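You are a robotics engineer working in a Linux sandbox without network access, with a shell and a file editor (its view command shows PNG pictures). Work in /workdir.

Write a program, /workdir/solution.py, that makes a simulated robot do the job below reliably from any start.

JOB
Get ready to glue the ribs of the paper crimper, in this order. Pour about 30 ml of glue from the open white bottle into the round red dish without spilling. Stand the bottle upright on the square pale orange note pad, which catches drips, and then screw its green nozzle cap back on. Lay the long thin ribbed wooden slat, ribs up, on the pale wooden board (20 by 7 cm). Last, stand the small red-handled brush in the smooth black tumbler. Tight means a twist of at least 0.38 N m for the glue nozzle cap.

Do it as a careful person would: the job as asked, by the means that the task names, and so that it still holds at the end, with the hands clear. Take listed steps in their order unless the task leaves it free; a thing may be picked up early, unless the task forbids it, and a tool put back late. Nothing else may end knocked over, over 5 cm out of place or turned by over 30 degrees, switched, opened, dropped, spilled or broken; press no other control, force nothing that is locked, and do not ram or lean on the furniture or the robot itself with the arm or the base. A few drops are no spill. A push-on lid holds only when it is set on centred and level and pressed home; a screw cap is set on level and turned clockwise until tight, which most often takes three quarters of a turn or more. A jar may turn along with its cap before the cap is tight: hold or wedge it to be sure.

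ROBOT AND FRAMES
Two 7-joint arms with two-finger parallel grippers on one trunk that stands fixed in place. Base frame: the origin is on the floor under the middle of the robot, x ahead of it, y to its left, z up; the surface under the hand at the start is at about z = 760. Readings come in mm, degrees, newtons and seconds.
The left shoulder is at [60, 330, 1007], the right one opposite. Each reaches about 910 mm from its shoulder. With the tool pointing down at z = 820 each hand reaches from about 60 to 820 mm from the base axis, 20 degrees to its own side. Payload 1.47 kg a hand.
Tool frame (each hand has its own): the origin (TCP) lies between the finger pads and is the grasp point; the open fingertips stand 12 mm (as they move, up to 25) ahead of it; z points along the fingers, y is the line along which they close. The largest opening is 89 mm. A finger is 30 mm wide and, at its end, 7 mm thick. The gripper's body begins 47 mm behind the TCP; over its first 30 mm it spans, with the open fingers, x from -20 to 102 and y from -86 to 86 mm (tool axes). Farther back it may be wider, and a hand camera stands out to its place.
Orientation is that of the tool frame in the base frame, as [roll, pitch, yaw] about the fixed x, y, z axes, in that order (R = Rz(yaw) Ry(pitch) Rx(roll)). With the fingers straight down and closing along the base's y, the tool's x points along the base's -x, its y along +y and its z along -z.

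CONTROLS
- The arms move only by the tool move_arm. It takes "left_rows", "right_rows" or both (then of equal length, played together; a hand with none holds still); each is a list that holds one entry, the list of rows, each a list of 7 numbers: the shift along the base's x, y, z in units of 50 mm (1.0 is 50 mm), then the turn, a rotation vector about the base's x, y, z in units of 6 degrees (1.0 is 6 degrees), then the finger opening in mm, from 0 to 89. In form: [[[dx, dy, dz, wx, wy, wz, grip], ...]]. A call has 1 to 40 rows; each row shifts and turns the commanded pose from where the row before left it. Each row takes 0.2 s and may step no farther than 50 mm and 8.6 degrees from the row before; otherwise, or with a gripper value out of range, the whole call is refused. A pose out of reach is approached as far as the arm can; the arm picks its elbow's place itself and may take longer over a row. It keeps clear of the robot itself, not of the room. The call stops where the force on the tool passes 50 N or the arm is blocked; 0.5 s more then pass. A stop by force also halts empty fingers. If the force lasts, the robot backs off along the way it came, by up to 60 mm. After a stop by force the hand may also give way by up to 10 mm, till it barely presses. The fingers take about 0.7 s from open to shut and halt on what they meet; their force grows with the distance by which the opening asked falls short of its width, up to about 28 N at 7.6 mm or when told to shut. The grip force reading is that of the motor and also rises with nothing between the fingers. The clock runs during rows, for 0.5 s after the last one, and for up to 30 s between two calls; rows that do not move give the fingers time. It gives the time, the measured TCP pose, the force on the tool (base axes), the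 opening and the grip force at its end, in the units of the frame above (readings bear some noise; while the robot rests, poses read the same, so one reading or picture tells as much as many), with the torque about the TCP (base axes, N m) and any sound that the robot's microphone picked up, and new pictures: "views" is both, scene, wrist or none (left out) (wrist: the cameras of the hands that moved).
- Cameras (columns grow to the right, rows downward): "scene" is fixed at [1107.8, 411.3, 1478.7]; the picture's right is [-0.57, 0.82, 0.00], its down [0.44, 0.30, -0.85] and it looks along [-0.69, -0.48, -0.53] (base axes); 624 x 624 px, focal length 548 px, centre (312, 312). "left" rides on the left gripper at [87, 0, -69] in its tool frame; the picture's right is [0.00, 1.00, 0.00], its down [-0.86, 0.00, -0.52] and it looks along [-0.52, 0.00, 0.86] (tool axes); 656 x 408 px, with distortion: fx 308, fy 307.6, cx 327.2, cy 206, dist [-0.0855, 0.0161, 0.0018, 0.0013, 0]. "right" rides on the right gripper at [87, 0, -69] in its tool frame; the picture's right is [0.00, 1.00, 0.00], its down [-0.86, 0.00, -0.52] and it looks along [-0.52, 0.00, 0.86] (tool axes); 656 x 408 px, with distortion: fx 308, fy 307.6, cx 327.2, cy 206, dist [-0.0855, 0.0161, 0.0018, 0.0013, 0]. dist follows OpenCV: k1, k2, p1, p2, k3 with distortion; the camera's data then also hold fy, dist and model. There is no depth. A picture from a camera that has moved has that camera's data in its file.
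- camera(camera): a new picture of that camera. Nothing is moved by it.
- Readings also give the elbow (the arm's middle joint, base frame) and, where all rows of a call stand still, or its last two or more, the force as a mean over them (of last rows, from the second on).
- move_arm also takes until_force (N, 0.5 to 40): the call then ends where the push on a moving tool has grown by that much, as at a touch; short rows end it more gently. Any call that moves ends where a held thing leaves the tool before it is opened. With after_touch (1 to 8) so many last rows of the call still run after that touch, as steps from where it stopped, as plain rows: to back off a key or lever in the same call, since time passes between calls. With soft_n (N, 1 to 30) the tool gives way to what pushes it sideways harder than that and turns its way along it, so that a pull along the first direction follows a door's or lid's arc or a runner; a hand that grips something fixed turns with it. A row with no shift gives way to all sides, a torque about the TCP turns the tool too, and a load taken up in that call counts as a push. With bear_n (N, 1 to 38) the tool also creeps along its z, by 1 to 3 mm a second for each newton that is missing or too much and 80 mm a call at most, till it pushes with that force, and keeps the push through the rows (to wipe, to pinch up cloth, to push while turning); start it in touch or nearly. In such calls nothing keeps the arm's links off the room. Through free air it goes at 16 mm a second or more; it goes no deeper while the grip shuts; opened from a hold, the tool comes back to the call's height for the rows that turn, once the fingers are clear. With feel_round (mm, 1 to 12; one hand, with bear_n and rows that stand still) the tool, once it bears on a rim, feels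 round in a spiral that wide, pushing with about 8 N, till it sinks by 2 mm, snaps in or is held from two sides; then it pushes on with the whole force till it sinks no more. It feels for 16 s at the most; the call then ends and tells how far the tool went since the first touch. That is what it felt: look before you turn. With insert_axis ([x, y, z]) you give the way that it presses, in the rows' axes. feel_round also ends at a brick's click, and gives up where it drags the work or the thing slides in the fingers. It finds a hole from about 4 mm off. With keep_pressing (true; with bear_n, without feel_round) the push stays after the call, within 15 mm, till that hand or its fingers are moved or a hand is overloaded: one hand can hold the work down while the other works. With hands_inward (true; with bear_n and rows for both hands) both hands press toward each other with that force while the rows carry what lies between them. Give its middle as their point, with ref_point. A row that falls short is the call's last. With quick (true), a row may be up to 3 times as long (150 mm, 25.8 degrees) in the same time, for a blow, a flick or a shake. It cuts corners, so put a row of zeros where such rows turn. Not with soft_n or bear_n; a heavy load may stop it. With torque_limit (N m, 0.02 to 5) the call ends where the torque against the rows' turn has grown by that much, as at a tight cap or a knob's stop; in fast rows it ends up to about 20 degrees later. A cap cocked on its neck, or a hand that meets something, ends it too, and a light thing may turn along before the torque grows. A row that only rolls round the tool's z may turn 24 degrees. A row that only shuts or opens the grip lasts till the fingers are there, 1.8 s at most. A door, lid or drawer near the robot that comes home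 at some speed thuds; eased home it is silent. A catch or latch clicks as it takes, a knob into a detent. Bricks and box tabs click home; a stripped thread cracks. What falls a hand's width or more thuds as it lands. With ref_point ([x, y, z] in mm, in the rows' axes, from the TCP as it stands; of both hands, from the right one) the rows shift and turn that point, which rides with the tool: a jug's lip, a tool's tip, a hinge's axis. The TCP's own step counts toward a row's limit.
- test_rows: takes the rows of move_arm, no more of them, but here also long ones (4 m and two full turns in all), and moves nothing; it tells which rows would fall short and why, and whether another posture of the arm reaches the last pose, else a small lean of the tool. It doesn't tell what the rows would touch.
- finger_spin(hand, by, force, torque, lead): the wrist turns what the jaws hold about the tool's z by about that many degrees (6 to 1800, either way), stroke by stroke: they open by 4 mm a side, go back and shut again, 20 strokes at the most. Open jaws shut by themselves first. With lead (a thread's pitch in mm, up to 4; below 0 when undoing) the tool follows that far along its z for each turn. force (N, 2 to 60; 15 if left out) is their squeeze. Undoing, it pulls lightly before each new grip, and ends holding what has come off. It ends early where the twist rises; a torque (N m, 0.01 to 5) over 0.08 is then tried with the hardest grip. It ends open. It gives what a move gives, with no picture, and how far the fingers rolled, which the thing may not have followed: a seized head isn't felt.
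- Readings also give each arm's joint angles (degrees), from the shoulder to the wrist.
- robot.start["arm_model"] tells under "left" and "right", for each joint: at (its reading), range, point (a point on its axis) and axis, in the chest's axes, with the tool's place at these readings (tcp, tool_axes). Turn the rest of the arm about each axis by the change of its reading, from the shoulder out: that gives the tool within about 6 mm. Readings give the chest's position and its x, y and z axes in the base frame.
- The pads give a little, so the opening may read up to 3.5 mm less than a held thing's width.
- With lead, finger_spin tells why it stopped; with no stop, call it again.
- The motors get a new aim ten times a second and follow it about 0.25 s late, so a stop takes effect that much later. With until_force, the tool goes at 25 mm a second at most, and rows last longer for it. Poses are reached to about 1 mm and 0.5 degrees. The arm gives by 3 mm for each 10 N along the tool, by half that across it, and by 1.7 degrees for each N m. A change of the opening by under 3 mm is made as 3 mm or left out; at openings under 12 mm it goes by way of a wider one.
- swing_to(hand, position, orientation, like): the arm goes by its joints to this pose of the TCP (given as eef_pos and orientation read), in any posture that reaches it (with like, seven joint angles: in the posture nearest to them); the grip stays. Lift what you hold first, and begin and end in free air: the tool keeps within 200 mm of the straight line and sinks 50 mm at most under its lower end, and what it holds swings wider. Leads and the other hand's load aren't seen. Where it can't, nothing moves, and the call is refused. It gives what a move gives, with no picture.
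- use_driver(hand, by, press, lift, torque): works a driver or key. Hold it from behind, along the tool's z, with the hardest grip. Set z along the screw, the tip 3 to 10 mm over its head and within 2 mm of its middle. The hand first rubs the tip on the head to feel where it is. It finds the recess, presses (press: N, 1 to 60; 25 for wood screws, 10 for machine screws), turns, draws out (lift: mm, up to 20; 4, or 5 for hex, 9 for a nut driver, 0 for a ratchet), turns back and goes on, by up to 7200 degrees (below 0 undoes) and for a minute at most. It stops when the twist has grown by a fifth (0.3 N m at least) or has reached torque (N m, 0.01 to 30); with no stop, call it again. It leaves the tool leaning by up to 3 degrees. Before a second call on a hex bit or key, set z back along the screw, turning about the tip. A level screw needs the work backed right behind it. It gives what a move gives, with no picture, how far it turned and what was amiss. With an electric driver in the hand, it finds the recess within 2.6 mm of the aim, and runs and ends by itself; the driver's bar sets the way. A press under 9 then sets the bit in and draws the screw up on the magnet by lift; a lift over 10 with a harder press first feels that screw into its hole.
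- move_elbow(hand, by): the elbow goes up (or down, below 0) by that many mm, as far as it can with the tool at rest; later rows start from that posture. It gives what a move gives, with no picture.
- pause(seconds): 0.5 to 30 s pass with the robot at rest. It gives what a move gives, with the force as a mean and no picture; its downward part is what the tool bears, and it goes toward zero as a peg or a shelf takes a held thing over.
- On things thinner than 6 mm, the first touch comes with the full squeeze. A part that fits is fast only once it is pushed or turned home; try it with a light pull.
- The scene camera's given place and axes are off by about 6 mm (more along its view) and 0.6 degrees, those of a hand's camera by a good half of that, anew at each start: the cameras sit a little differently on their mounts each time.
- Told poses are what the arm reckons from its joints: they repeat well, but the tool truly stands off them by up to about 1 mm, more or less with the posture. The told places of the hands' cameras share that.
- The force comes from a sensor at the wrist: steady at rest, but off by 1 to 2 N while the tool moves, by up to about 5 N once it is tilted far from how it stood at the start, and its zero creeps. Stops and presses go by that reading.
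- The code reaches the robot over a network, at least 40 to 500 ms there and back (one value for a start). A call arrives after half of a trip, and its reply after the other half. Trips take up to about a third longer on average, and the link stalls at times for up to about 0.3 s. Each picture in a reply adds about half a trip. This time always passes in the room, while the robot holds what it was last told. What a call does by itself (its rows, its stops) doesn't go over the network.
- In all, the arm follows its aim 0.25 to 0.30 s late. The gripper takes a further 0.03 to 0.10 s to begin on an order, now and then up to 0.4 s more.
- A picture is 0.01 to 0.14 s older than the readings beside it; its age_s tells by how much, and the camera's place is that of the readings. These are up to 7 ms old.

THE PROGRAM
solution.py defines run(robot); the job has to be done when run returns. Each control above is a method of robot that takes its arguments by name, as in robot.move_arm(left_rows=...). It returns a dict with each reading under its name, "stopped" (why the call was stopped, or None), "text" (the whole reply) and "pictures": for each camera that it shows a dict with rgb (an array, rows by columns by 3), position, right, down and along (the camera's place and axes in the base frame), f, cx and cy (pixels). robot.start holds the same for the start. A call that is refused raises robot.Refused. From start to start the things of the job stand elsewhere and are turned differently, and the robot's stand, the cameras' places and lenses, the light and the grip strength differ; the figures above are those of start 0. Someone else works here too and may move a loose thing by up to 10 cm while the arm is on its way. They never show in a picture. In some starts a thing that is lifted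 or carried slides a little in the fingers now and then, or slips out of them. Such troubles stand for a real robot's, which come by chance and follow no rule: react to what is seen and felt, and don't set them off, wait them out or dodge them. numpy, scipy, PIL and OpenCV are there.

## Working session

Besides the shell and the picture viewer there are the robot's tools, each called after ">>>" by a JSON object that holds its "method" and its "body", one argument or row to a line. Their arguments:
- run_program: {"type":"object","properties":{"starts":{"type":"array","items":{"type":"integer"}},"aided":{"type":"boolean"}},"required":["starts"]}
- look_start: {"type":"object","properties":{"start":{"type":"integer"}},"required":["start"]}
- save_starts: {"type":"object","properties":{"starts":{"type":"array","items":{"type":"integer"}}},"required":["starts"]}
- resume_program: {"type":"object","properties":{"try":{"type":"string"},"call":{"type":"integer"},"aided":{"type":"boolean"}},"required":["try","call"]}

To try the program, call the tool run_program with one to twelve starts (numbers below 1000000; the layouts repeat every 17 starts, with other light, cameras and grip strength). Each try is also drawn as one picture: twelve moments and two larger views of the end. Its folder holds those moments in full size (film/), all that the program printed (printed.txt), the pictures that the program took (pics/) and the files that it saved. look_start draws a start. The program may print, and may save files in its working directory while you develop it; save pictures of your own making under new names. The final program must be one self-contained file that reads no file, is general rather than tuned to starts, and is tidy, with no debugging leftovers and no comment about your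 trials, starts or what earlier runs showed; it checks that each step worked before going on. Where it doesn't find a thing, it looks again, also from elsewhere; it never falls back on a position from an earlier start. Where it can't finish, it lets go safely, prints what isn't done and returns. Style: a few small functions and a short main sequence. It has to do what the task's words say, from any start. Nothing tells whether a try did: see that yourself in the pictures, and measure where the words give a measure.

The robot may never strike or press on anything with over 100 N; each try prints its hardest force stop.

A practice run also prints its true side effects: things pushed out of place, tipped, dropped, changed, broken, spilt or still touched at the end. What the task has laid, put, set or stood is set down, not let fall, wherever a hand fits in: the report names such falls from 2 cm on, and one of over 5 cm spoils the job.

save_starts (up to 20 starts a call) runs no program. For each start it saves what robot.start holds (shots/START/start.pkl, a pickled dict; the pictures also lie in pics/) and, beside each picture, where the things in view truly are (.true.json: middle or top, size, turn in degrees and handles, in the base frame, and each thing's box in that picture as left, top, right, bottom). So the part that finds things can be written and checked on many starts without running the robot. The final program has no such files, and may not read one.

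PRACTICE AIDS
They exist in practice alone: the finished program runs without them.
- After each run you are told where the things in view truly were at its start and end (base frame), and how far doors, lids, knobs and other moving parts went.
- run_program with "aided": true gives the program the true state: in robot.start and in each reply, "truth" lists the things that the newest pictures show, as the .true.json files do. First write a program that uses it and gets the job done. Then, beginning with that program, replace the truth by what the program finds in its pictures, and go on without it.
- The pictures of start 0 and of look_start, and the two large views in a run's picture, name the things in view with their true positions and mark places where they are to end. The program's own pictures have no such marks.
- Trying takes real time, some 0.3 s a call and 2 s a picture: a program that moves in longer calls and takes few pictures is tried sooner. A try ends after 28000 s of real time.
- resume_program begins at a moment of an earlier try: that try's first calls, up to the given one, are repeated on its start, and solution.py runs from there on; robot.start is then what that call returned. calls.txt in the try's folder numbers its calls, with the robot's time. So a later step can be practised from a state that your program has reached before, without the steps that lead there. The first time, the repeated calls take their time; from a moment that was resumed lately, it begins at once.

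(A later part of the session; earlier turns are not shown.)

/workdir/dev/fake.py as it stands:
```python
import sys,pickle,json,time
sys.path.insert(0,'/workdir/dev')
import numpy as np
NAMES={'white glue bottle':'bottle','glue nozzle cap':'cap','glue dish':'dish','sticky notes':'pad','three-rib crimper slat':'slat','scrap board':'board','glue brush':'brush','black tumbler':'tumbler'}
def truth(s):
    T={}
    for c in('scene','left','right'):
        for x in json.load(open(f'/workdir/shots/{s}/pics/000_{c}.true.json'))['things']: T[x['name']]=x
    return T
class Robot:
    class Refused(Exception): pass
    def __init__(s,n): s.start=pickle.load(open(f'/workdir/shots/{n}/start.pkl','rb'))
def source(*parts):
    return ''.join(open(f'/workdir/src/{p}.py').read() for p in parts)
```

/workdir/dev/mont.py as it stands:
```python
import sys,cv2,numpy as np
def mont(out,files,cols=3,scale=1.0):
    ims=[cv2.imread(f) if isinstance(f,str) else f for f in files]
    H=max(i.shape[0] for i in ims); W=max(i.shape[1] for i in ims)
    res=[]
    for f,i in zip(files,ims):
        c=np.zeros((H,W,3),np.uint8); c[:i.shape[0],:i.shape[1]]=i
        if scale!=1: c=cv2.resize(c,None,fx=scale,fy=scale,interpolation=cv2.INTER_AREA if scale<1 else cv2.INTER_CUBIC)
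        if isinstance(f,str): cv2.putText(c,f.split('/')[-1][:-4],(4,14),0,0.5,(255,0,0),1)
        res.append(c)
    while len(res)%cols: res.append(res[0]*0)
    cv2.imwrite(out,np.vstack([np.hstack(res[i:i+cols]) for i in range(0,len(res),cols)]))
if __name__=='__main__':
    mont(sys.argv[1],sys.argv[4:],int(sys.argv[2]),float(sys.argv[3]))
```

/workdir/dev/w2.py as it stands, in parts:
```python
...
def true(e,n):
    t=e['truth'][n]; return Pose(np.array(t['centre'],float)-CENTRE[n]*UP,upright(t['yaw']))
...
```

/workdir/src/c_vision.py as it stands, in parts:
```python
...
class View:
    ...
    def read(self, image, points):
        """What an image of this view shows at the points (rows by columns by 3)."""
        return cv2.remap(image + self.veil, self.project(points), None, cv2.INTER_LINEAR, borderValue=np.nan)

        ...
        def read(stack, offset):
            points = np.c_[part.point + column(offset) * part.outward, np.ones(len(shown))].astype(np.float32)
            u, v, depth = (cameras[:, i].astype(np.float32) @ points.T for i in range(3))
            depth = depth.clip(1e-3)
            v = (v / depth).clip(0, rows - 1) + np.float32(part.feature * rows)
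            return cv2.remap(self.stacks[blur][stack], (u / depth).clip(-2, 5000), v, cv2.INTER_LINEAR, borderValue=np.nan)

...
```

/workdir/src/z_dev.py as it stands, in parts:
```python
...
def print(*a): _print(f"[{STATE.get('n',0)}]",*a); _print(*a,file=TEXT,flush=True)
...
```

```bash
cd /workdir; sed -n 260,480p src/f_steps.py; cat src/z_dev.py
```

```text
def put_cap_on(bot):
    """Lowers the cap over the neck, again and a little aside if it lands on the rim, and lets it rest there."""
    route, options = cap_route(bot)
    hand, choice = take(bot, "cap", route, options, into="bottle")

    def over_rim(gap, aside=0):
        position, axes = route(**choice).carry[-1].raised(NECK_TOP + gap - CAP_SEAT)
        return Pose(position + aside, axes)

    for gap in (20, 8):
        bot.move(hand, over_rim(gap), step=25, turn=6)
        ring = refine([regard(bot, "cap")], RING, bot.things["bottle"], (7, 7, 0, 0, 0, 0))
        require(ring.score > SEEN, "the bottle's neck does not show")
        bot.things["bottle"] = ring.pose
    for aside in (0.7 * np.sqrt(count) * level(137.5 * count) for count in range(25)):
        bot.move(hand, over_rim(4, aside))
        require(bot.play(hand, [over_rim(-15, aside)], step=2, until_force=3), "the cap has missed the neck")
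        if bot.pose(hand).position[2] < over_rim(-5).position[2]:
            bot.cap_turn = 0.0
            release(bot, hand, "cap")
            clear_away(bot, hand)
            return
    raise Trouble("the cap does not settle on the neck")


def plan_holds(bot):
    """The ways for a free hand to hold the bottle so that the other can reach its cap, the best first."""
    found = []
    for hand, side in [(hand, side) for hand in HANDS for side in (0, 180) if not bot.load(hand)]:
        with suppress(Trouble):
            route, options = hold_route(bot, [side])
            plan = bot.plans([hand], route, options, count=400, handled="bottle")[0]
            screw = bot.plans([other_hand(hand)], *screw_route(bot, route(**plan.choice).take[-1]), beside=plan.last, **AT_NECK)[0]
            found.append(plan._replace(cost=plan.cost + screw.cost))
    require(found, "the hands cannot both reach the bottle")
    return sorted(found, key=lambda plan: plan.cost)


def screw_cap(bot):
    if "cap" not in bot.things:
        set_down(bot, "fallen cap", *righting_route(bot))
        del bot.things["fallen cap"]
        return
    if not is_capped(bot):
        put_cap_on(bot)
    hold = hold_route(bot)[0]
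    _, holder, choice, *_ = bot.begin(hold, plan_holds(bot))
    seize(bot, holder, "bottle", hold, choice)
    watch(bot, holder, "bottle")
    bot.things["cap"] = bot.things["bottle"].raised(CAP_SEAT)
    screw, options = screw_route(bot, bot.pose(holder))
    _, capper, choice, *_ = bot.swing([other_hand(holder)], screw, options, **AT_NECK)
    bot.grip[capper] = GRIPS["cap"].opening
    bot.move(capper, *screw(**choice).take[1:], step=20)
    tighten(bot, capper, bot.pose(holder).heading + choice["side"])
    bot.move(capper, bot.pose(capper).raised(APPROACH), step=20)
    clear_away(bot, capper)
    release(bot, holder, "bottle")
    clear_away(bot, holder)


def stroke(bot, hand, heading, angle, pace):
    """Grips the cap, turns it clockwise by the angle or till it resists, and lets go; tells whether it resisted."""
    start, end = (bot.things["cap"].facing(heading + way * angle / 2) @ CAP_GRASP for way in (1, -1))
    bot.move(hand, start)
    shut_on(bot, hand, "cap")
    stop = bot.play(hand, [Pose(bot.pose(hand).position, end.axes)], turn=pace, bear_n=5, torque_limit=TWIST)
    bot.cap_turn += wrap(start.yaw - bot.pose(hand).yaw)
    bot.jaws(hand, GRIPS["cap"].leaving)
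    return "torque" in stop


def tighten(bot, hand, heading):
    """Turns the cap on till it twice withstands the twist. If it binds early, it is cocked and is turned back."""
    stops = 0
    for _ in range(14):
        stops = stops + 1 if stroke(bot, hand, heading, 90, 2 if stops else 5) else 0
        if stops and bot.cap_turn < 100:
            stops = 0
            stroke(bot, hand, heading, -90, 5)
        if stops == 2:
            bot.tight = True
            return
    raise Trouble("the cap does not get tight")


# ---------------------------------------------------------------- the slat and the brush

def is_on_board(bot):
    return rests_on_base(bot, "slat", (45, 12))


def lay_slat(bot):
    if "slat" not in bot.things:
        turn_slat_over(bot)
    set_down(bot, "slat", *slat_route(bot))


def turn_slat_over(bot):
    """One hand offers the upturned slat and lets go, the other rolls it over by its end, the first takes it again."""
    offer, options = offer_route(bot)
    hand, choice = take(bot, "upturned slat", offer, options)
    bot.move(hand, offer(**choice).carry[-1], step=30)
    helper, grasp, hold = other_hand(hand), bot.held["upturned slat"].grasp, bot.pose(hand)
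    roll, options = roll_route(bot, helper)
    _, before, *rolls, after = roll(**bot.swing([helper], roll, options, opening=40, beside=bot.joints(hand)).choice).take
    bot.grip[helper] = 40
    bot.move(helper, before, rolls[0], step=20)
    bot.jaws(helper, 0)
    require(bot.width(helper) > 1.5, "the other hand has missed the slat")
    del bot.held["upturned slat"]
    bot.jaws(hand, 50)
    bot.move(hand, hold.raised(30))
    bot.play(helper, rolls[1:])
    if not bot.is_at(helper, rolls[-1], 8):
        bot.move(helper, rolls[1], rolls[0])
    bot.move(hand, hold.raised(-3), step=15)
    shut_on(bot, hand, "slat")
    bot.things["slat"], bot.held["slat"] = bot.things.pop("upturned slat"), Held(hand, grasp)
    bot.jaws(helper, 40)
    bot.move(helper, after, step=20)
    clear_away(bot, helper)


def is_in_tumbler(bot):
    """Whether the brush was set down and shows in the tumbler's dark mouth."""
    if "brush" not in bot.placed or "tumbler" not in bot.things:
        return False
    mouth = bot.things["tumbler"].place(np.array([oval(radius, 125, 48)[0] for radius in range(4, 26, 2)]))
    return any(np.mean(view.read(view.rgb[..., 0] - view.rgb[..., 1], mouth) > 12) > 0.015 for view in bot.views)


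def stand_brush(bot):
    route, options = brush_route(bot)
    hand, choice = take(bot, "brush", route, options, into="tumbler")
    helper = other_hand(hand)
    bot.move(hand, route(**choice).carry[-2], step=30)
    stand_by(bot, helper, bot.things["tumbler"].raised(125).position)
    watch(bot, helper, "tumbler")
    regard(bot, "brush")
    bot.move(hand, route(**choice).carry[-2])
    touch_down(bot, hand, route(**choice).carry[-1], 10)
    watch(bot, helper, "tumbler")
    require(length(offset(bot.where("brush"), bot.things["tumbler"])) < 25, "the brush is not in the tumbler")
    bot.move(hand, bot.pose(hand).raised(3))
    release(bot, hand, "brush")
    del bot.things["brush"]
    park(bot, helper)
    clear_away(bot, hand)


# ---------------------------------------------------------------- the job

Step = namedtuple("Step", "do is_done words")
STEPS = [Step(pour_glue, is_poured, "pour the glue into the dish"),
         Step(stand_bottle, is_on_pad, "stand the bottle on the pad"),
         Step(screw_cap, is_tight, "screw the cap on tight"),
         Step(lay_slat, is_on_board, "lay the slat on the board"),
         Step(stand_brush, is_in_tumbler, "stand the brush in the tumbler")]
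ROUNDS = 20


def steps_left(bot):
    return [step for step in STEPS if not step.is_done(bot)]


def back_off(bot):
    """Takes the hands out of the work, the higher one first; what they still carry, they keep."""
    for name in bot.lost():
        del bot.held[name]
    for hand in sorted(HANDS, key=lambda hand: -bot.pose(hand).position[2]):
        name, pose = bot.load(hand), bot.pose(hand)
        with suppress(Trouble):
            if name:
                bot.move(hand, pose.at(max(pose.position[2], TABLE + GRIPS[name].waiting)), step=25)
                continue
            bot.jaws(hand, np.clip(bot.width(hand) + 16, bot.grip[hand], OPEN))
            if pose.position[2] < HOVER - 10:
                bot.move(hand, pose.back(RETREAT), step=20)
            clear_away(bot, hand)


def unload(bot, names):
    """Puts these things back if they are still held."""
    for name in bot.held.keys() & names:
        try:
            put_back(bot, name)
        except Trouble as trouble:
            print(f"Putting the {name} back: {trouble}.")
            back_off(bot)


def give_up(bot):
    """Frees the hands; what cannot be put back is set down right where it is."""
    unload(bot, list(bot.held))
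    for name, (hand, _) in list(bot.held.items()):
        with suppress(Trouble):
            bot.play(hand, [bot.pose(hand).at(TABLE)], step=5, until_force=4)
            release(bot, hand, name)
    back_off(bot)
    print("Not done:", "; ".join(step.words for step in steps_left(bot)) or "the last look over the table")


def run(robot):
    """Looks over the table and does the first step that is left, till a look shows that none is."""
    bot, troubles = Bot(robot), 0
    for _ in range(ROUNDS):
        carried = list(bot.held)
        try:
            survey(bot, min(20 * troubles, 50))
            if not steps_left(bot):
                print(f"Done, with about {bot.glue + AFTERFLOW:.0f} ml of glue in the dish.")
                return
            steps_left(bot)[0].do(bot)
        except Trouble as trouble:
            print(f"Beginning again: {trouble}.")
            troubles += 1
            back_off(bot)
            unload(bot, carried + ["slat", *FALLEN])
    give_up(bot)


# ================= development logging
import pickle, sys, time, traceback
NAMES={'white glue bottle':'bottle','glue nozzle cap':'cap','glue dish':'dish','sticky notes':'pad','three-rib crimper slat':'slat','scrap board':'board','glue brush':'brush','black tumbler':'tumbler'}
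LOG=[]; TRUTH={}; STATE={}
def _note(rep):
    t=rep.get('truth')
    if t:
        for x in (t['things'] if isinstance(t,dict) else t): TRUTH[NAMES.get(x['name'],x['name'])]=dict(x,when=len(LOG))
def _stack(depth=2):
    f=sys._getframe(depth); out=[]
    while f and f.f_code.co_name not in('attempt','_run','run'):
        if f.f_code.co_name[0] not in '_<': out.append(f.f_code.co_name)
        f=f.f_back
    return '/'.join(out[::-1])
def _r(x,n=1): return np.round(np.asarray(x,float),n).tolist()
TEXT=open('log.txt','w'); _print=print
def say(*a): _print(f"[{STATE.get('n',0):3d} t={STATE['bot'].reading['time']:6.1f}]",*a,file=TEXT,flush=True)
def print(*a): _print(f"[{STATE.get('n',0)}]",*a); _print(*a,file=TEXT,flush=True)
_call,_view,_refine,_find,_amount,_plans,_run=Bot.call,Bot.view,refine,find,glue_amount,Bot.plans,run
def _logged_call(self,control,**a):
    STATE['bot']=self; self.reading.pop('truth',None)
    try: _call(self,control,**a)
    except Trouble as e: STATE['n']=STATE.get('n',0)+1; say('REFUSED',_stack(),e); raise
    STATE['n']=STATE.get('n',0)+1; r=self.reading; _note(r)
    if control=='camera': return
    h=a.get('hand') or ('left' if 'left_rows' in a else 'right')
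    extra=[l for l in r['text'].split('\n') if l and not l.startswith(('left','right','time','chest','stopped','taken'))]
    where=_stack()
    if control=='swing_to':
        d=self.joints(h)-a['like']
        if abs(d).max()>8: say('POSTURE',where,h,_r(a['like'],0),'->',_r(self.joints(h),0))
    if r['stopped'] or extra or where.endswith('jaws') and not self.grip[h] or 'stroke' in where and a.get('bear_n') or a.get('bear_n'):
        say(where,h,r[h+'_eef_pos'],r[h+'_orientation'],'F',r[h+'_contact_force'],'T',r[h+'_torque'],'w',r[h+'_width'],(r['stopped'] or '').split('): ')[-1][:(200 if a.get('feel_round') else 32)],*extra)
def _logged_view(self,hand):
    v=_view(self,hand)
    LOG.append(dict(n=STATE['n'],tag=_stack(),hand=hand,position=v.position.copy(),tool=tuple(self.pose(hand)),width=self.width(hand),time=self.reading['time'],
        truth={k:dict(x) for k,x in TRUTH.items()},things={k:tuple(p) for k,p in self.things.items()},held={k:(x.hand,tuple(x.grasp)) for k,x in self.held.items()},fits=[]))
    return v
CENTRE={'bottle':63,'cap':23,'dish':23,'pad':5,'slat':2.5,'board':6,'brush':5,'tumbler':62.5,'upturned slat':2.5,'fallen cap':11}
def _err(name,pose):
    if name.split()[-1] not in TRUTH: return ''
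    t=TRUTH[name.split()[-1]]; c=pose.place(np.array([[0,0,CENTRE[name]]]))[0]
    tilt=np.degrees(np.arccos(np.clip(pose.axes[2,2],-1,1)))
    return f"err {_r(c-t['centre'])} yaw {wrap(pose.yaw-t['yaw'],YAWS.get(name,(1e-3,))[0]):.0f} tilt {tilt:.0f}/{t['tilt']}"+(' (old)' if t['when']<len(LOG)-1 else '')
def _logged_refine(views,model,pose,reach,*a,**k):
    fit=_refine(views,model,pose,reach,*a,**k); caller=sys._getframe(1).f_code.co_name
    if caller not in('find','polish','view'):
        name=next((n for n,m in MODELS.items() if m is model),'dish' if model is RIM else 'bottle')
        d=pose.inverse()@fit.pose
        LOG[-1]['fits'].append((name,tuple(pose),tuple(fit.pose),fit.score,fit.count))
        if caller!='meter_out': say(_stack(),name,f'score {fit.score:.2f}/{fit.count:.0f} moved',_r(d.position),_r(turn_between(np.eye(3),d.axes),0),_err(name,fit.pose))
        else: STATE['rim']=f'rim {fit.score:.2f} {_r(fit.pose.position)}'
    return fit
def _logged_find(views,name,*a,**k):
    fit=_find(views,name,*a,**k); say('find',name,f'score {fit.score:.2f}/{fit.count:.0f}',_r(fit.pose.position,0),_r(fit.pose.yaw,0),_err(name,fit.pose)); return fit
def _logged_amount(view,dish):
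    a=_amount(view,dish); b=STATE['bot']; up=b.where('bottle').axes[2,2]
    say(f'glue {a:.1f} tilt {np.degrees(np.arccos(up)):.1f}',STATE.get('rim'),TRUTH.get('bottle',{}).get('tilt','')); return a
def _logged_plans(self,*a,**k):
    STATE['bot']=self; p=_plans(self,*a,**k); w=_stack()
    if 'go_to' not in w or p[0].cost>2: say(w,f'plan {p[0].cost:.1f}',p[0].hand,{n:int(v) for n,v in p[0].choice.items()},_r(p[0].first,0))
    return p
Bot.call,Bot.view,refine,find,glue_amount,Bot.plans=_logged_call,_logged_view,_logged_refine,_logged_find,_logged_amount,_logged_plans
_meter=meter_out
def meter_out(bot,hand,tip):
    _meter(bot,hand,tip); tip(SAFE_TILT+10); bot.call('pause',seconds=4); v=bot.view(hand)
    say('FINAL GLUE',round(_amount(v,_refine([v],RIM,bot.things['dish'],(3,3,2,0,0,0),16).pose),1),'at stop',round(bot.glue,1))
ROUNDS=10
def run(robot):
    _note(robot.start)
    try: _run(robot)
    except Exception: print(traceback.format_exc())
    pickle.dump(LOG,open('log.pkl','wb'))
```

```bash
cd /workdir; ls runs/034_start211 | head -20; grep -E "glue [0-9]" runs/034_start211/log.txt | tail -14;  grep -E "glue [0-9]" runs/034_start209/log.txt | tail -8; grep -E "glue [0-9]" runs/034_start214/log.txt | tail -8; grep -E "glue [0-9]" runs/034_start219/log.txt | tail -8; cat dev/r.py
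```

```text
calls.txt
film
film.png
log.pkl
log.txt
pics
printed.txt
solution.py
[ 76 t= 102.7] glue 19.6 tilt 83.0 rim 0.61 [369.0, 119.9, 759.4] 83
[ 78 t= 103.9] glue 20.8 tilt 83.0 rim 0.62 [368.7, 120.1, 759.4] 83
[ 80 t= 105.1] glue 21.3 tilt 83.6 rim 0.62 [369.0, 120.0, 759.4] 84
[ 82 t= 106.4] glue 22.2 tilt 83.9 rim 0.61 [369.1, 119.9, 759.2] 84
[ 84 t= 107.7] glue 22.3 tilt 84.5 rim 0.61 [368.7, 120.2, 759.3] 85
[ 86 t= 108.8] glue 22.7 tilt 84.8 rim 0.61 [368.8, 120.2, 759.4] 85
[ 88 t= 110.1] glue 23.6 tilt 85.1 rim 0.62 [368.8, 120.4, 759.5] 85
[ 90 t= 111.4] glue 22.7 tilt 85.8 rim 0.61 [369.1, 120.0, 759.3] 86
[ 92 t= 112.4] glue 24.5 tilt 85.7 rim 0.62 [368.8, 120.0, 759.4] 86
[ 94 t= 113.6] glue 24.5 tilt 86.5 rim 0.62 [368.7, 119.9, 759.3] 87
[ 96 t= 114.7] glue 24.5 tilt 86.8 rim 0.60 [368.8, 120.2, 760.0] 87
[ 98 t= 115.8] glue 26.3 tilt 87.2 rim 0.61 [368.7, 120.2, 759.2] 87
[100 t= 117.0] glue 29.9 tilt 87.5 rim 0.61 [368.4, 120.1, 759.7] 88
[102 t= 118.3] glue 32.7 tilt 87.8 rim 0.60 [368.7, 120.0, 759.7] 88
[115 t= 213.5] glue 22.4 tilt 81.1 rim 0.64 [412.4, 292.8, 758.7] 84
[117 t= 215.4] glue 22.7 tilt 80.9 rim 0.64 [412.7, 293.4, 758.9] 84
[119 t= 217.3] glue 22.7 tilt 82.0 rim 0.65 [413.0, 293.5, 759.3] 85
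[121 t= 219.1] glue 22.7 tilt 82.0 rim 0.63 [413.0, 293.5, 759.0] 85
[123 t= 221.2] glue 24.5 tilt 83.1 rim 0.62 [412.9, 292.9, 758.9] 86
[125 t= 222.9] glue 28.1 tilt 83.0 rim 0.66 [413.0, 293.5, 759.1] 86
[127 t= 224.7] glue 29.9 tilt 83.1 rim 0.62 [412.7, 293.2, 758.8] 86
[129 t= 226.6] glue 31.8 tilt 83.7 rim 0.60 [412.8, 293.4, 759.1] 87
[100 t= 122.9] glue 22.7 tilt 93.4 rim 0.46 [438.5, 87.3, 760.3] 93
[102 t= 124.0] glue 22.7 tilt 93.4 rim 0.47 [438.3, 86.9, 760.5] 93
[104 t= 125.3] glue 24.5 tilt 94.1 rim 0.46 [438.3, 87.4, 760.7] 94
[106 t= 126.6] glue 26.3 tilt 94.1 rim 0.47 [438.5, 87.2, 760.8] 94
[108 t= 127.9] glue 28.1 tilt 94.6 rim 0.47 [438.2, 87.1, 760.5] 95
[110 t= 129.2] glue 28.1 tilt 95.3 rim 0.46 [438.1, 86.8, 760.5] 95
[112 t= 130.4] glue 30.8 tilt 95.3 rim 0.46 [438.8, 87.2, 760.6] 95
[114 t= 131.7] glue 30.8 tilt 95.8 rim 0.44 [438.3, 86.8, 760.4] 96
[ 96 t= 128.8] glue 22.7 tilt 92.0 rim 0.60 [344.7, 27.5, 760.7] 92
[ 98 t= 130.2] glue 22.4 tilt 92.7 rim 0.57 [344.8, 27.4, 760.7] 93
[100 t= 131.6] glue 22.7 tilt 93.2 rim 0.58 [344.8, 27.3, 760.7] 93
[102 t= 132.8] glue 23.6 tilt 93.7 rim 0.57 [344.9, 27.1, 761.0] 94
[104 t= 134.0] glue 25.9 tilt 93.7 rim 0.56 [345.0, 27.3, 760.9] 94
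[106 t= 135.5] glue 28.1 tilt 94.4 rim 0.58 [345.0, 27.1, 761.0] 94
[108 t= 136.7] glue 29.0 tilt 95.0 rim 0.55 [344.7, 26.8, 760.8] 95
[110 t= 137.9] glue 29.9 tilt 94.9 rim 0.54 [344.9, 27.1, 760.8] 95
import sys,glob,pickle,time; sys.path.insert(0,'/workdir/dev')
from fake import source
from mont import mont
import cam
exec(source('a_geometry','b_planner','c_vision','d_bot','e_routes','f_steps'))
np.set_printoptions(precision=2,suppress=True,linewidth=170)
def load(run):
    d=glob.glob(f'/workdir/runs/{run}*')[0]; L=pickle.load(open(d+'/log.pkl','rb')); F=sorted(glob.glob(d+'/pics/*.png'))
    F=[f for f in F if not f.split('/')[-1].startswith('000_')]
    assert len(F)==len(L),(len(F),len(L))
    for e,f in zip(L,F): e['file']=f; e['tool']=Pose(*e['tool'])
    return L
def view(e): return View(cam.load(e['file'][:-4]),e['position'],e['tool'],e['width'])
def lab(e):
    im=cv2.imread(e['file']); cv2.putText(im,f"{e['n']} {e['tag'][-45:]} {e['hand']}",(4,18),0,0.6,(255,0,0),2); return im
def draw(v,items,size=None,text='',crop=True):
    im=v.rgb[:,:,::-1].clip(0,255).astype(np.uint8); im[np.isnan(v.veil)]//=2; im[np.isnan(v.veil),0]+=60; H,W=im.shape[:2]; P=[]
    for model,pose in items:
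        eye=pose[1].T@(v.position-pose[0]); s=((eye-model.point)*model.front).sum(1)>0; b=((eye-model.point)*model.back).sum(1)>0
        P.append(v.project(pose[0]+model.point[s!=b]@pose[1].T))
    px=np.vstack(P); ok=(px[:,0]>0)&(px[:,0]<W)&(px[:,1]>0)&(px[:,1]<H); size=size or 300
    if not ok.any(): return np.zeros((size,size,3),np.uint8)
    lo,hi=px[ok].min(0),px[ok].max(0); c=(lo+hi)/2; half=(hi-lo).max()/2+14; k=size/2/half
    out=cv2.warpAffine(im,np.array([[k,0,size/2-k*c[0]],[0,k,size/2-k*c[1]]]),(size,size),flags=cv2.INTER_CUBIC)
    for pts,col in zip(P,[(255,0,255),(0,0,255),(255,255,0)]):
        for p in pts: cv2.circle(out,tuple(((p-c)*k*16+size*8).astype(int)),22,col,-1,cv2.LINE_AA,4)
    cv2.putText(out,text,(3,14),0,0.45,(255,255,255),3);cv2.putText(out,text,(3,14),0,0.45,(0,0,0),1); return out
if __name__=='__main__':
    L=load(sys.argv[1]); pat=sys.argv[2].split(',')
    sel=[e for e in L if any((p.isdigit() and e['n']==int(p)) or (not p.isdigit() and p in e['tag']) for p in pat)]
    mont('/workdir/my/m.png',[lab(e) for e in sel],int(sys.argv[3]),float(sys.argv[4]))
```

```bash
cd /workdir; sed -n 1,75p runs/034_start209/log.txt | cut -c1-220
```

```text
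[  3 t=   9.3] POSTURE survey/go_to/swing/begin right [51.0, 6.0, -34.0, 112.0, -10.0, 35.0, 24.0] -> [43.0, 5.0, -26.0, 112.0, -11.0, 35.0, 24.0]
[ 18 t=  29.0] find pad score 0.78/247 [456.0, 41.0, 760.0] -4.0 err [-2.3, 1.7, -0.0] yaw 1 tilt 0/0
[ 18 t=  29.0] find board score 0.72/328 [525.0, -137.0, 760.0] 85.0 err [-2.3, 2.8, 0.0] yaw -0 tilt 0/0
[ 18 t=  29.0] find dish score 0.69/218 [412.0, 292.0, 760.0] 0.0 err [-2.3, 1.5, 0.0] yaw -0 tilt 0/0
[ 18 t=  29.0] find tumbler score 0.75/111 [633.0, -46.0, 760.0] 0.0 err [-1.3, 2.1, -0.5] yaw 0 tilt 0/0
[ 18 t=  29.0] find bottle score 0.60/360 [369.0, 106.0, 760.0] 90.0 err [-1.9, 1.8, -0.0] yaw -3 tilt 0/0
[ 18 t=  29.0] find bottle score 0.48/354 [370.0, 107.0, 770.0] 87.0 err [-0.7, 3.1, 10.0] yaw -6 tilt 0/0
[ 18 t=  29.0] find cap score 0.79/170 [408.0, -48.0, 760.0] 0.0 err [-2.0, 2.3, 0.0] yaw 0 tilt 0/0
[ 18 t=  29.0] find cap score 0.24/134 [368.0, 104.0, 875.0] 0.0 err [-41.8, 153.5, 115.0] yaw 0 tilt 0/0
[ 18 t=  29.0] find fallen cap score 0.58/178 [407.0, -46.0, 760.0] -88.0 err [-2.8, 4.0, -12.0] yaw -178 tilt 0/0
[ 18 t=  29.0] find slat score 0.62/298 [700.0, 40.0, 760.0] -270.0 err [-1.4, 1.6, 0.5] yaw 0 tilt 0/0
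[ 18 t=  29.0] find slat score 0.13/485 [496.0, -147.0, 772.0] 84.0 err [-205.4, -185.4, 12.5] yaw -6 tilt 0/0
[ 18 t=  29.0] find brush score 0.82/128 [334.0, -235.0, 760.0] 68.0 err [-2.1, 0.5, -0.0] yaw 0 tilt 0/0
[ 18 t=  29.0] survey bottle score 0.58/355 moved [-0.1, 0.2, 0.0] [0.0, 0.0, -1.0] err [-2.1, 1.7, -0.0] yaw -4 tilt 0/0
[ 18 t=  29.0] pour_glue/take/swing plan 0.6 left {'side': 180, 'skew': 0, 'pitch': 30, 'spout': -90, 'stand': -130} [51.0, -46.0, -54.0, 151.0, 29.0, 57.0, -101.0]
[ 20 t=  62.3] pour_glue/take/seize/watch bottle score 0.55/80 moved [-0.3, -2.8, 0.0] [0.0, 0.0, 1.0] err [0.7, 1.3, -0.0] yaw -4 tilt 0/0
[ 22 t=  65.1] pour_glue/take/seize/watch bottle score 0.52/79 moved [-0.1, 1.0, 0.0] [0.0, 0.0, 1.0] err [-0.3, 1.2, -0.0] yaw -3 tilt 0/0
[ 24 t=  67.2] pour_glue/take/seize/watch bottle score 0.46/79 moved [-0.2, 0.0, 0.0] [0.0, 0.0, 0.0] err [-0.3, 1.0, -0.0] yaw -2 tilt 0/0
[ 26 t=  69.2] pour_glue/take/seize/watch bottle score 0.47/76 moved [0.4, -0.4, 0.0] [0.0, 0.0, -2.0] err [0.1, 1.4, -0.0] yaw -4 tilt 0/0
[ 28 t=  73.4] pour_glue/take/seize/shut_on/jaws left [371.2, 105.0, 816.5] [-179.8, -60.2, -91.4] F [1.6, -0.1, 0.2] T [0.1, 0.12, -0.14] w 39.5 
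[ 29 t=  75.4] REFUSED pour_glue/take/move/play the bottle slipped out of the fingers
Beginning again: the bottle slipped out of the fingers.
[ 55 t= 111.8] find pad score 0.81/252 [456.0, 41.0, 760.0] -5.0 err [-2.1, 1.9, 0.0] yaw 0 tilt 0/0
[ 55 t= 111.8] find board score 0.73/342 [525.0, -137.0, 760.0] 85.0 err [-2.4, 3.0, 0.0] yaw -0 tilt 0/0
[ 55 t= 111.8] find dish score 0.69/253 [412.0, 292.0, 760.0] 0.0 err [-2.2, 1.3, 0.0] yaw -0 tilt 0/0
[ 55 t= 111.8] find tumbler score 0.75/113 [631.0, -46.0, 760.0] 0.0 err [-2.6, 2.1, -0.5] yaw 0 tilt 0/0
[ 55 t= 111.8] find bottle score 0.62/356 [361.0, 103.0, 760.0] 82.0 err [-2.1, 1.2, -0.0] yaw -4 tilt 0/0
[ 55 t= 111.8] find bottle score 0.07/382 [438.0, 30.0, 770.0] -259.0 err [74.6, -72.5, 10.0] yaw 15 tilt 0/0
[ 55 t= 111.8] find cap score 0.79/178 [408.0, -48.0, 760.0] 0.0 err [-2.2, 1.8, 0.0] yaw 0 tilt 0/0
[ 55 t= 111.8] find cap score 0.24/134 [363.0, 105.0, 875.0] 0.0 err [-47.1, 155.3, 115.0] yaw 0 tilt 0/0
[ 55 t= 111.8] find fallen cap score 0.60/188 [407.0, -47.0, 760.0] -90.0 err [-2.7, 3.3, -12.0] yaw 180 tilt 0/0
[ 55 t= 111.8] find slat score 0.58/309 [698.0, 40.0, 760.0] -270.0 err [-2.6, 2.4, 0.5] yaw 0 tilt 0/0
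[ 55 t= 111.8] find slat score 0.15/502 [482.0, -157.0, 772.0] 85.0 err [-218.9, -195.4, 12.5] yaw -5 tilt 0/0
[ 55 t= 111.8] find brush score 0.83/141 [334.0, -236.0, 760.0] 68.0 err [-2.2, 0.3, 0.0] yaw 0 tilt 0/0
[ 55 t= 111.8] survey bottle score 0.60/356 moved [-0.1, 0.1, 0.0] [0.0, 0.0, -0.0] err [-2.2, 1.1, -0.0] yaw -4 tilt 0/0
[ 55 t= 111.8] pour_glue/take/swing plan 0.6 left {'side': 180, 'skew': 0, 'pitch': 30, 'spout': -70, 'stand': -140} [76.0, -75.0, -71.0, 147.0, -11.0, 58.0, -73.0]
[ 57 t= 144.3] pour_glue/take/seize/watch bottle score 0.53/80 moved [-0.4, -3.0, 0.0] [0.0, 0.0, 0.0] err [0.7, 0.3, -0.0] yaw -4 tilt 0/0
[ 59 t= 147.0] pour_glue/take/seize/watch bottle score 0.49/79 moved [0.9, 0.8, 0.0] [0.0, 0.0, 0.0] err [0.1, 1.3, -0.0] yaw -4 tilt 0/0
[ 61 t= 149.0] pour_glue/take/seize/watch bottle score 0.48/77 moved [0.5, 0.4, 0.0] [0.0, 0.0, 0.0] err [-0.3, 1.8, -0.0] yaw -3 tilt 0/0
[ 63 t= 150.7] pour_glue/take/seize/watch bottle score 0.43/76 moved [-1.4, 0.3, 0.0] [0.0, 0.0, -1.0] err [-0.8, 0.4, -0.0] yaw -5 tilt 0/0
[ 65 t= 154.9] pour_glue/take/seize/shut_on/jaws left [362.0, 103.2, 816.2] [-179.5, -60.1, -99.0] F [1.3, 0.0, 0.4] T [0.09, 0.1, -0.09] w 39.5 
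[ 67 t= 157.0] pour_glue/regard bottle score 0.31/69 moved [-0.8, 0.5, 2.7] [0.0, 0.0, 0.0] err [-0.3, 1.3, 3.7] yaw -5 tilt 0/0
[ 67 t= 157.0] pour_glue/regard bottle score 0.34/69 moved [-5.2, 0.2, 0.4] [-0.0, 2.0, -0.0] err [-0.4, -0.8, 1.3] yaw -5 tilt 2/0
[ 70 t= 163.4] pour_glue/watch dish score 0.62/41 moved [1.5, -0.1, 0.0] [0.0, 0.0, -0.0] err [-0.6, 1.2, 0.0] yaw 0 tilt 0/0
[ 72 t= 165.5] pour_glue/watch dish score 0.48/37 moved [-1.1, -0.8, 0.0] [0.0, 0.0, -0.0] err [-1.7, 0.4, 0.0] yaw 0 tilt 0/0
[ 73 t= 165.5] pour_glue/regard bottle score 0.34/69 moved [-0.5, 0.2, -1.4] [0.0, 0.0, 0.0] err [-1.5, -1.7, 0.3] yaw -7 tilt 55/55
[ 73 t= 165.5] pour_glue/regard bottle score 0.40/69 moved [-4.7, 0.0, 0.8] [-0.0, 3.0, -0.0] err [-0.4, -4.0, 0.3] yaw -7 tilt 52/55
[ 75 t= 169.6] glue 0.0 tilt 56.5 rim 0.70 [412.9, 292.6, 758.2] 59
[ 77 t= 171.9] glue 0.0 tilt 58.1 rim 0.70 [412.9, 292.7, 757.9] 61
[ 79 t= 174.1] glue 0.0 tilt 59.4 rim 0.71 [412.9, 292.8, 757.8] 62
[ 81 t= 176.5] glue 0.0 tilt 61.1 rim 0.72 [412.8, 292.8, 758.0] 64
[ 83 t= 178.7] glue 0.0 tilt 62.3 rim 0.71 [413.0, 293.1, 758.2] 65
[ 85 t= 181.1] glue 0.0 tilt 63.9 rim 0.70 [413.1, 292.9, 758.0] 67
[ 87 t= 183.5] glue 0.0 tilt 65.8 rim 0.71 [412.9, 292.9, 757.3] 68
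[ 89 t= 185.6] glue 0.0 tilt 66.9 rim 0.71 [413.1, 293.0, 758.0] 70
[ 91 t= 187.9] glue 0.0 tilt 68.7 rim 0.70 [412.7, 292.8, 757.9] 71
[ 93 t= 190.1] glue 0.0 tilt 70.0 rim 0.68 [412.7, 292.9, 758.0] 73
[ 95 t= 192.4] glue 0.0 tilt 71.1 rim 0.68 [412.8, 292.8, 758.2] 74
[ 97 t= 194.8] glue 0.0 tilt 73.3 rim 0.67 [412.6, 293.3, 759.1] 76
[ 99 t= 196.9] glue 0.0 tilt 74.5 rim 0.66 [412.9, 293.0, 758.4] 77
[101 t= 199.3] glue 4.5 tilt 76.0 rim 0.67 [412.6, 293.2, 758.1] 79
[103 t= 201.6] glue 8.8 tilt 77.4 rim 0.66 [412.8, 293.1, 758.5] 80
[105 t= 204.0] glue 14.1 tilt 79.0 rim 0.65 [413.0, 293.3, 758.8] 82
[107 t= 206.0] glue 21.0 tilt 79.3 rim 0.64 [412.9, 293.5, 759.0] 82
[109 t= 208.1] glue 21.7 tilt 80.1 rim 0.65 [412.8, 293.4, 759.0] 83
[111 t= 209.9] glue 22.2 tilt 80.2 rim 0.66 [412.8, 293.4, 758.8] 83
[113 t= 211.7] glue 22.4 tilt 80.7 rim 0.65 [412.8, 293.4, 758.8] 83
[115 t= 213.5] glue 22.4 tilt 81.1 rim 0.64 [412.4, 292.8, 758.7] 84
[117 t= 215.4] glue 22.7 tilt 80.9 rim 0.64 [412.7, 293.4, 758.9] 84
[119 t= 217.3] glue 22.7 tilt 82.0 rim 0.65 [413.0, 293.5, 759.3] 85
[121 t= 219.1] glue 22.7 tilt 82.0 rim 0.63 [413.0, 293.5, 759.0] 85
[123 t= 221.2] glue 24.5 tilt 83.1 rim 0.62 [412.9, 292.9, 758.9] 86
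[125 t= 222.9] glue 28.1 tilt 83.0 rim 0.66 [413.0, 293.5, 759.1] 86
[127 t= 224.7] glue 29.9 tilt 83.1 rim 0.62 [412.7, 293.2, 758.8] 86
[129 t= 226.6] glue 31.8 tilt 83.7 rim 0.60 [412.8, 293.4, 759.1] 87
```

```bash
cd /workdir; ls -lt dev | head -50; ls my | head -50; ls *.md *.txt 2>/dev/null; cat dev/g6.py; cat dev/g5.py
```

```text
total 126456
-rw-r--r-- 1 agent agent       608 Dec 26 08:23 c2.py
-rw-r--r-- 1 agent agent       482 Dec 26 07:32 c1.py
-rw-r--r-- 1 agent agent       563 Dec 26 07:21 m1.py
-rw-r--r-- 1 agent agent      1753 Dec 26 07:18 p10.py
-rw-r--r-- 1 agent agent       591 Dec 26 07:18 p9.py
-rw-r--r-- 1 agent agent       783 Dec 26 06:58 g6.py
-rw-r--r-- 1 agent agent 129252277 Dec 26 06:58 g5.pkl
-rw-r--r-- 1 agent agent       986 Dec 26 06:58 g5.py
-rw-r--r-- 1 agent agent       348 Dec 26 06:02 p8.py
-rw-r--r-- 1 agent agent       583 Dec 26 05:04 w9.py
-rw-r--r-- 1 agent agent       937 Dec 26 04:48 sc.py
-rw-r--r-- 1 agent agent       426 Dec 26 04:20 w8.py
-rw-r--r-- 1 agent agent       655 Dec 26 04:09 w6.py
-rw-r--r-- 1 agent agent      1047 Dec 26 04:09 p7.py
-rw-r--r-- 1 agent agent      1074 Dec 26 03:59 w5.py
-rw-r--r-- 1 agent agent       588 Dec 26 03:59 w4.py
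-rw-r--r-- 1 agent agent       803 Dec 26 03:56 w3.py
-rw-r--r-- 1 agent agent      1641 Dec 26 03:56 w2.py
-rw-r--r-- 1 agent agent      2053 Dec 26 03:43 w1.py
-rw-r--r-- 1 agent agent       851 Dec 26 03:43 plot.py
-rw-r--r-- 1 agent agent       583 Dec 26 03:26 p6.py
-rw-r--r-- 1 agent agent       340 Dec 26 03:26 p5.py
-rw-r--r-- 1 agent agent      3191 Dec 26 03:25 p4.py
-rw-r--r-- 1 agent agent       988 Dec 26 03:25 chk.py
-rw-r--r-- 1 agent agent       390 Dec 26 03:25 ed.py
-rw-r--r-- 1 agent agent       703 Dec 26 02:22 c3.py
-rw-r--r-- 1 agent agent      2117 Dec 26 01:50 r.py
-rw-r--r-- 1 agent agent      1381 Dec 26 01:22 g2.py
-rw-r--r-- 1 agent agent      1208 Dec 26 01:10 g1.py
-rw-r--r-- 1 agent agent       822 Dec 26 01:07 v10.py
-rw-r--r-- 1 agent agent       783 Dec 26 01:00 v9.py
-rw-r--r-- 1 agent agent      2993 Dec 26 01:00 v0.py
-rw-r--r-- 1 agent agent       638 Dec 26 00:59 v8.py
-rw-r--r-- 1 agent agent       863 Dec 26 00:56 v2.py
-rw-r--r-- 1 agent agent      1427 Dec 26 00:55 v7.py
-rw-r--r-- 1 agent agent      3040 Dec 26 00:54 v6.py
-rw-r--r-- 1 agent agent      1470 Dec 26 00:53 v5.py
-rw-r--r-- 1 agent agent      1203 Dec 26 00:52 v4.py
-rw-r--r-- 1 agent agent       494 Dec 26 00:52 v3.py
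-rw-r--r-- 1 agent agent       500 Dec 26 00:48 v1.py
-rw-r--r-- 1 agent agent      1923 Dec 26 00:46 s1.py
-rw-r--r-- 1 agent agent      1125 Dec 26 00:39 f2.py
-rw-r--r-- 1 agent agent      1027 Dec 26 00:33 f1.py
-rw-r--r-- 1 agent agent       747 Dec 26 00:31 lg.py
-rw-r--r-- 1 agent agent      1959 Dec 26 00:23 p2.py
-rw-r--r-- 1 agent agent      1192 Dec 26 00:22 p3.py
-rw-r--r-- 1 agent agent       574 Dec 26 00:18 p1.py
-rw-r--r-- 1 agent agent       688 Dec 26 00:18 fake.py
-rw-r--r-- 1 agent agent      1634 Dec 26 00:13 t3.py
m.png
m1.png
m2.png
mount_006_start22.pkl
mount_006_start23.pkl
mount_007_start34.pkl
mount_007_start35.pkl
mount_007_start36.pkl
mount_007_start37.pkl
mount_007_start38.pkl
mount_007_start41.pkl
mount_007_start42.pkl
mount_007_start43.pkl
mount_007_start44.pkl
mount_007_start45.pkl
mount_007_start46.pkl
mount_007_start47.pkl
sc0.png
sc1.png
sc2.png
wr0.png
wr1.png
wr2.png
import pickle,numpy as np,cv2,warnings
warnings.simplefilter('ignore')
from mont import mont
D=pickle.load(open('g5.pkl','rb'))
ims=[]
for run,rows in D.items():
    prof=np.array([np.nanmedian(r['light'],0) for r in rows])
    im=((np.nan_to_num(prof,nan=3)-4.0)/1.6*255).clip(0,255).astype(np.uint8)
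    im=cv2.cvtColor(cv2.resize(im,(480,360),interpolation=cv2.INTER_NEAREST),cv2.COLOR_GRAY2BGR)
    cv2.putText(im,run,(4,14),0,0.5,(255,0,0),1); ims.append(im)
    print(run)
    s=''
    for r in rows[::max(1,len(rows)//24)]+rows[-1:]:
        L=r['light']; drop=np.nan_to_num(L[:,:-10]-L[:,10:]); st=np.median(drop.max(1))
        mid=np.nanmedian(L[:,:70]-rows[0]['light'][:,:70])
        s+=f" {r['a']:.0f}/{st:.2f}/{mid:+.2f}"
    print(s)
mont('/workdir/my/m.png',ims,3,1)
from r import *
import os
runs=[os.path.basename(os.path.dirname(p)) for p in sorted(glob.glob('/workdir/runs/*/log.pkl'))]
out={}
for run in runs:
    try: L=load(run)
    except Exception as e: continue
    E=[e for e in L if 'meter_out' in e['tag'] and e['fits']]
    if len(E)<10: continue
    rows=[]
    for e in E:
        v=View(cam.load(e['file'][:-4]),e['position']); dish=Pose(*e['fits'][-1][2])
        way = np.arange(6, DISH_RADIUS + 16, 0.2)
        radius, depth = np.minimum(way, DISH_RADIUS), PUDDLE_DEPTH + (way - DISH_RADIUS).clip(0)
        around = level(bearing(dish.position - v.position) + np.r_[-50:-13, 14:51])
        shore = dish.position + column(DISH_FLOOR + depth) * UP + radius[:, None] * around[:, None]
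        T=tones(v.rgb,0.7)
        rows.append(dict(n=e['n'],a=glue_amount(v,dish),light=v.read(T[0],shore),red=v.read(T[1],shore),blue=v.read(T[2],shore)))
    out[run]=rows
    print(run,len(rows),flush=True)
pickle.dump(out,open('g5.pkl','wb'))
```

```bash
cd /workdir; cat dev/g1.py dev/g2.py; cat src/x3.py; ls runs; grep -rl " ml" runs/*/printed.txt | head -30; python - <<'E'
import json,glob
f=sorted(glob.glob('/workdir/shots/*/pics/*scene*.true.json'))[:1]
print(f); print(open(f[0]).read()[:3000])
E
```

```text
from v0 import *
import cam
RIM=join(edges("white",*oval(42.5,46.5,72),room=(1.5,1.5)),edges("red",*oval(45.5,46,72),room=(1.2,9)))
ims=[]
def unwrap(v,foot,az,zs):
    r=np.interp(zs,[4,46],[34.5,41.0]); P=foot+level(az)[None]*r[:,None,None]+zs[:,None,None]*UP
    return P
for name in '038_right 047_right 054_right 064_right 065_left 104_right 113_right 122_right 123_left 160_right 168_right 176_right 177_left 037_left'.split():
    p=cam.load(f'/workdir/runs/005_start12/pics/{name}'); v=View(p)
    f=refine([v],RIM,(np.array([411,86,760.]),np.eye(3)),(8,8,8,0,0,0),12)
    az=bearing(f.position-v.position)+np.arange(-180,180,1.5); zs=np.arange(56,-8,-0.25); P=unwrap(v,f.position,az,zs)
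    im=cv2.remap(v.rgb,v.project(P),None,cv2.INTER_LINEAR)[:,:,::-1].clip(0,255).astype(np.uint8); im=cv2.resize(im,None,fx=1.5,fy=1.5)
    for z in range(0,50,5): y=int((56-z)*6); cv2.line(im,(0,y),(8,y),(255,0,0),1); cv2.line(im,(178,y),(182,y),(255,0,0),1); cv2.putText(im,str(z),(10,y+3),0,0.35,(255,0,0),1)
    cv2.putText(im,name,(100,14),0,0.5,(255,0,0),1); ims.append(im)
    print(name,(f.position-[411,86,760]).round(1),round(f.score,2),(v.position-f.position).round())
mont('/workdir/my/m.png',ims,4)
import sys,glob; sys.path.insert(0,'/workdir/dev')
from fake import source
from mont import mont
import cam
exec(source('a_geometry','b_planner','d_vision'))
ims=[]
for f in sorted(glob.glob('/workdir/runs/005_start12/pics/*right.png'))+sorted(glob.glob('/workdir/runs/004_start12/pics/*right.png')):
    p=cam.load(f[:-4]); v=View(p,p['position'])
    fit=refine([v],RIM,Pose(np.array([405,85,760.]),np.eye(3)),(8,8,8,0,0,0),12); dish=fit.pose
    if fit.score<0.3: continue
    way = np.arange(6, DISH_RADIUS + 16, 0.2)
    radius, depth = np.minimum(way, DISH_RADIUS), PUDDLE_DEPTH + (way - DISH_RADIUS).clip(0)
    around = level(bearing(dish.position - v.position) + np.r_[-60:61])
    shore = dish.position + column(DISH_FLOOR + depth) * UP + radius[:, None] * around[:, None]
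    light = v.read(tones(v.rgb, 0.7)[0], shore); drop = np.nan_to_num(light[:, :-10] - light[:, 10:])
    im=cv2.remap(v.rgb,v.project(shore),None,cv2.INTER_LINEAR)[:,:,::-1].clip(0,255).astype(np.uint8)
    for i,(e,s) in enumerate(zip(drop.argmax(1)+5,drop.max(1))):
        if i%3==0: im[i,e]=(0,0,255) if s>0.1 else (255,0,0)
    im=cv2.resize(np.ascontiguousarray(im.transpose(1,0,2)[::-1]),None,fx=1.5,fy=1.2); a=glue_amount(v,dish)
    cv2.putText(im,f'{f[-31:-28]} {f[-13:-10]} {a:.1f} {np.median(drop.max(1)):.2f}',(2,12),0,0.4,(255,0,0),1); ims.append(im)
mont('/workdir/my/m.png',ims,9)

STOP=23.5
def run(robot):
    bot=Bot(robot); STATE['bot']=bot; _note(robot.start)
    for n in MODELS:
        x=TRUTH[n]; bot.things[n]=Pose(np.array([*x['centre'][:2],TABLE]),upright(x['yaw']))
    for h in HANDS: park(bot,h)
    route, options = bottle_route(bot, True); hand, choice = take(bot, "bottle", route, options, count=1500, into="dish")
    dish=bot.things['dish']; spout=choice['spout']; aim=Pose(dish.position+0*level(spout),dish.axes)
    def tip(t,lift=0,turn=6,at=aim): bot.move(hand,pouring(at,spout,t).raised(lift)@bot.held['bottle'].grasp,step=25,turn=turn)
    def look():
        v=bot.view(hand); d=_refine([v],RIM,dish,(4,4,2,0,0,0),16).pose; return glue_amount(v,d)
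    if STOP:
        bot.move(hand,route(**choice).carry[1],step=25,turn=6); tip(55,40); tip(72); t=72
        while t<100:
            t+=0.7; tip(t,turn=0.1)
            if look()>STOP: break
        tip(65); bot.call('pause',seconds=2); look(); tip(75); look(); tip(55); look(); tip(55,40)
    dump=Pose(np.array([390,25,TABLE+40.]),dish.axes)
    tip(55,20,at=dump)
    for t in (80,95,110,120,130):
        try: tip(t,at=dump,turn=3)
        except Trouble as e: print(e)
    bot.call('pause',seconds=10); bot.view(hand); print(TRUTH['bottle'])
    pickle.dump(LOG,open('log.pkl','wb'))
002_start0
003_start8
004_start12
005_start12
006_start22
006_start23
007_start34
007_start35
007_start36
007_start37
007_start38
007_start41
007_start42
007_start43
007_start44
007_start45
007_start46
007_start47
008_start0
009_start0
010_start0
011_start0
012_start102
012_start103
012_start104
012_start105
013_start105
013_start106
013_start107
013_start108
013_start109
013_start110
014_start107
015_start108
016_start0
016_start1
016_start2
016_start3
017_start204
017_start205
017_start206
017_start207
018_start107
019_start107
020_start0
021_start3
022_start0
023_start0
024_start2
025_start0
026_start2
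026_start6
026_start9
027_start2
027_start6
027_start9
028_start2
029_start208
029_start209
029_start210
029_start211
029_start212
029_start213
030_start208
031_start208
031_start210
031_start212
031_start213
032_start210
033_start208
033_start212
033_start215
033_start216
034_start209
034_start211
034_start214
034_start219
runs/016_start0/printed.txt
runs/016_start1/printed.txt
runs/016_start2/printed.txt
runs/016_start3/printed.txt
runs/017_start204/printed.txt
runs/017_start205/printed.txt
runs/017_start206/printed.txt
runs/017_start207/printed.txt
runs/018_start107/printed.txt
runs/019_start107/printed.txt
runs/025_start0/printed.txt
runs/026_start2/printed.txt
runs/026_start6/printed.txt
runs/026_start9/printed.txt
runs/027_start2/printed.txt
runs/027_start6/printed.txt
runs/027_start9/printed.txt
runs/029_start210/printed.txt
runs/029_start212/printed.txt
runs/029_start213/printed.txt
runs/033_start208/printed.txt
runs/033_start212/printed.txt
runs/033_start216/printed.txt
runs/034_start209/printed.txt
runs/034_start211/printed.txt
runs/034_start214/printed.txt
runs/034_start219/printed.txt
['/workdir/shots/0/pics/000_scene.true.json']
{"time_s": 0.0, "things": [{"name": "white glue bottle", "centre": [504.0, 28.0, 823.0], "size": [58.0, 40.0, 126.0], "yaw": -41.0, "tilt": 0, "foot_top_z": [760.0, 886.0], "box": [314, 376, 347, 441]}, {"name": "glue dish", "centre": [281.0, 25.0, 783.0], "size": [90.0, 88.0, 46.0], "yaw": 44.0, "tilt": 0, "foot_top_z": [760.0, 806.0], "box": [366, 340, 410, 383]}, {"name": "sticky notes", "centre": [420.0, 133.0, 765.0], "size": [76.0, 76.0, 10.0], "yaw": 2.0, "tilt": 0, "foot_top_z": [760.0, 770.0], "box": [375, 407, 431, 451]}, {"name": "three-rib crimper slat", "centre": [708.0, -301.0, 762.0], "size": [292.0, 20.0, 5.0], "yaw":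 87.0, "tilt": 0, "foot_top_z": [760.0, 765.0], "box": [70, 392, 176, 468]}, {"name": "scrap board", "centre": [561.0, -150.0, 766.0], "size": [200.0, 60.0, 12.0], "yaw": 101.0, "tilt": 0, "foot_top_z": [760.0, 772.0], "box": [180, 386, 289, 439]}, {"name": "glue brush", "centre": [276.0, -163.0, 765.0], "size": [165.0, 16.0, 10.0], "yaw": -72.0, "tilt": 0, "foot_top_z": [760.0, 770.0], "box": [278, 330, 350, 345]}, {"name": "black tumbler", "centre": [413.0, 241.0, 823.0], "size": [74.0, 72.0, 125.0], "yaw": 23.0, "tilt": 0, "foot_top_z": [760.0, 885.0], "box": [442, 383, 496, 466]}, {"name": "stapler arm", "centre": [535.0, 272.0, 801.0], "handles": [[540.0, 231.0, 816.0]], "moves": "turns", "axis": [0.99, 0.14, 0.0], "pivot": [527.0, 329.0, 784.0], "now": -0.0, "shut_open": [0.0, 9.0], "box": [408, 465, 502, 521]}, {"name": "glue nozzle cap", "centre": [410.0, -50.0, 783.0], "size": [30.0, 30.0, 46.0], "yaw": 90.0, "tilt": 0, "foot_top_z": [760.0, 806.0], "box": [315, 371, 325, 394]}, {"name": "stapler", "centre": [535.0, 270.0, 776.0], "size": [150.0, 38.0, 32.0], "yaw": 98.0, "tilt": 0, "foot_top_z": [760.0, 792.0], "box": [402, 484, 500, 534]}]}
```

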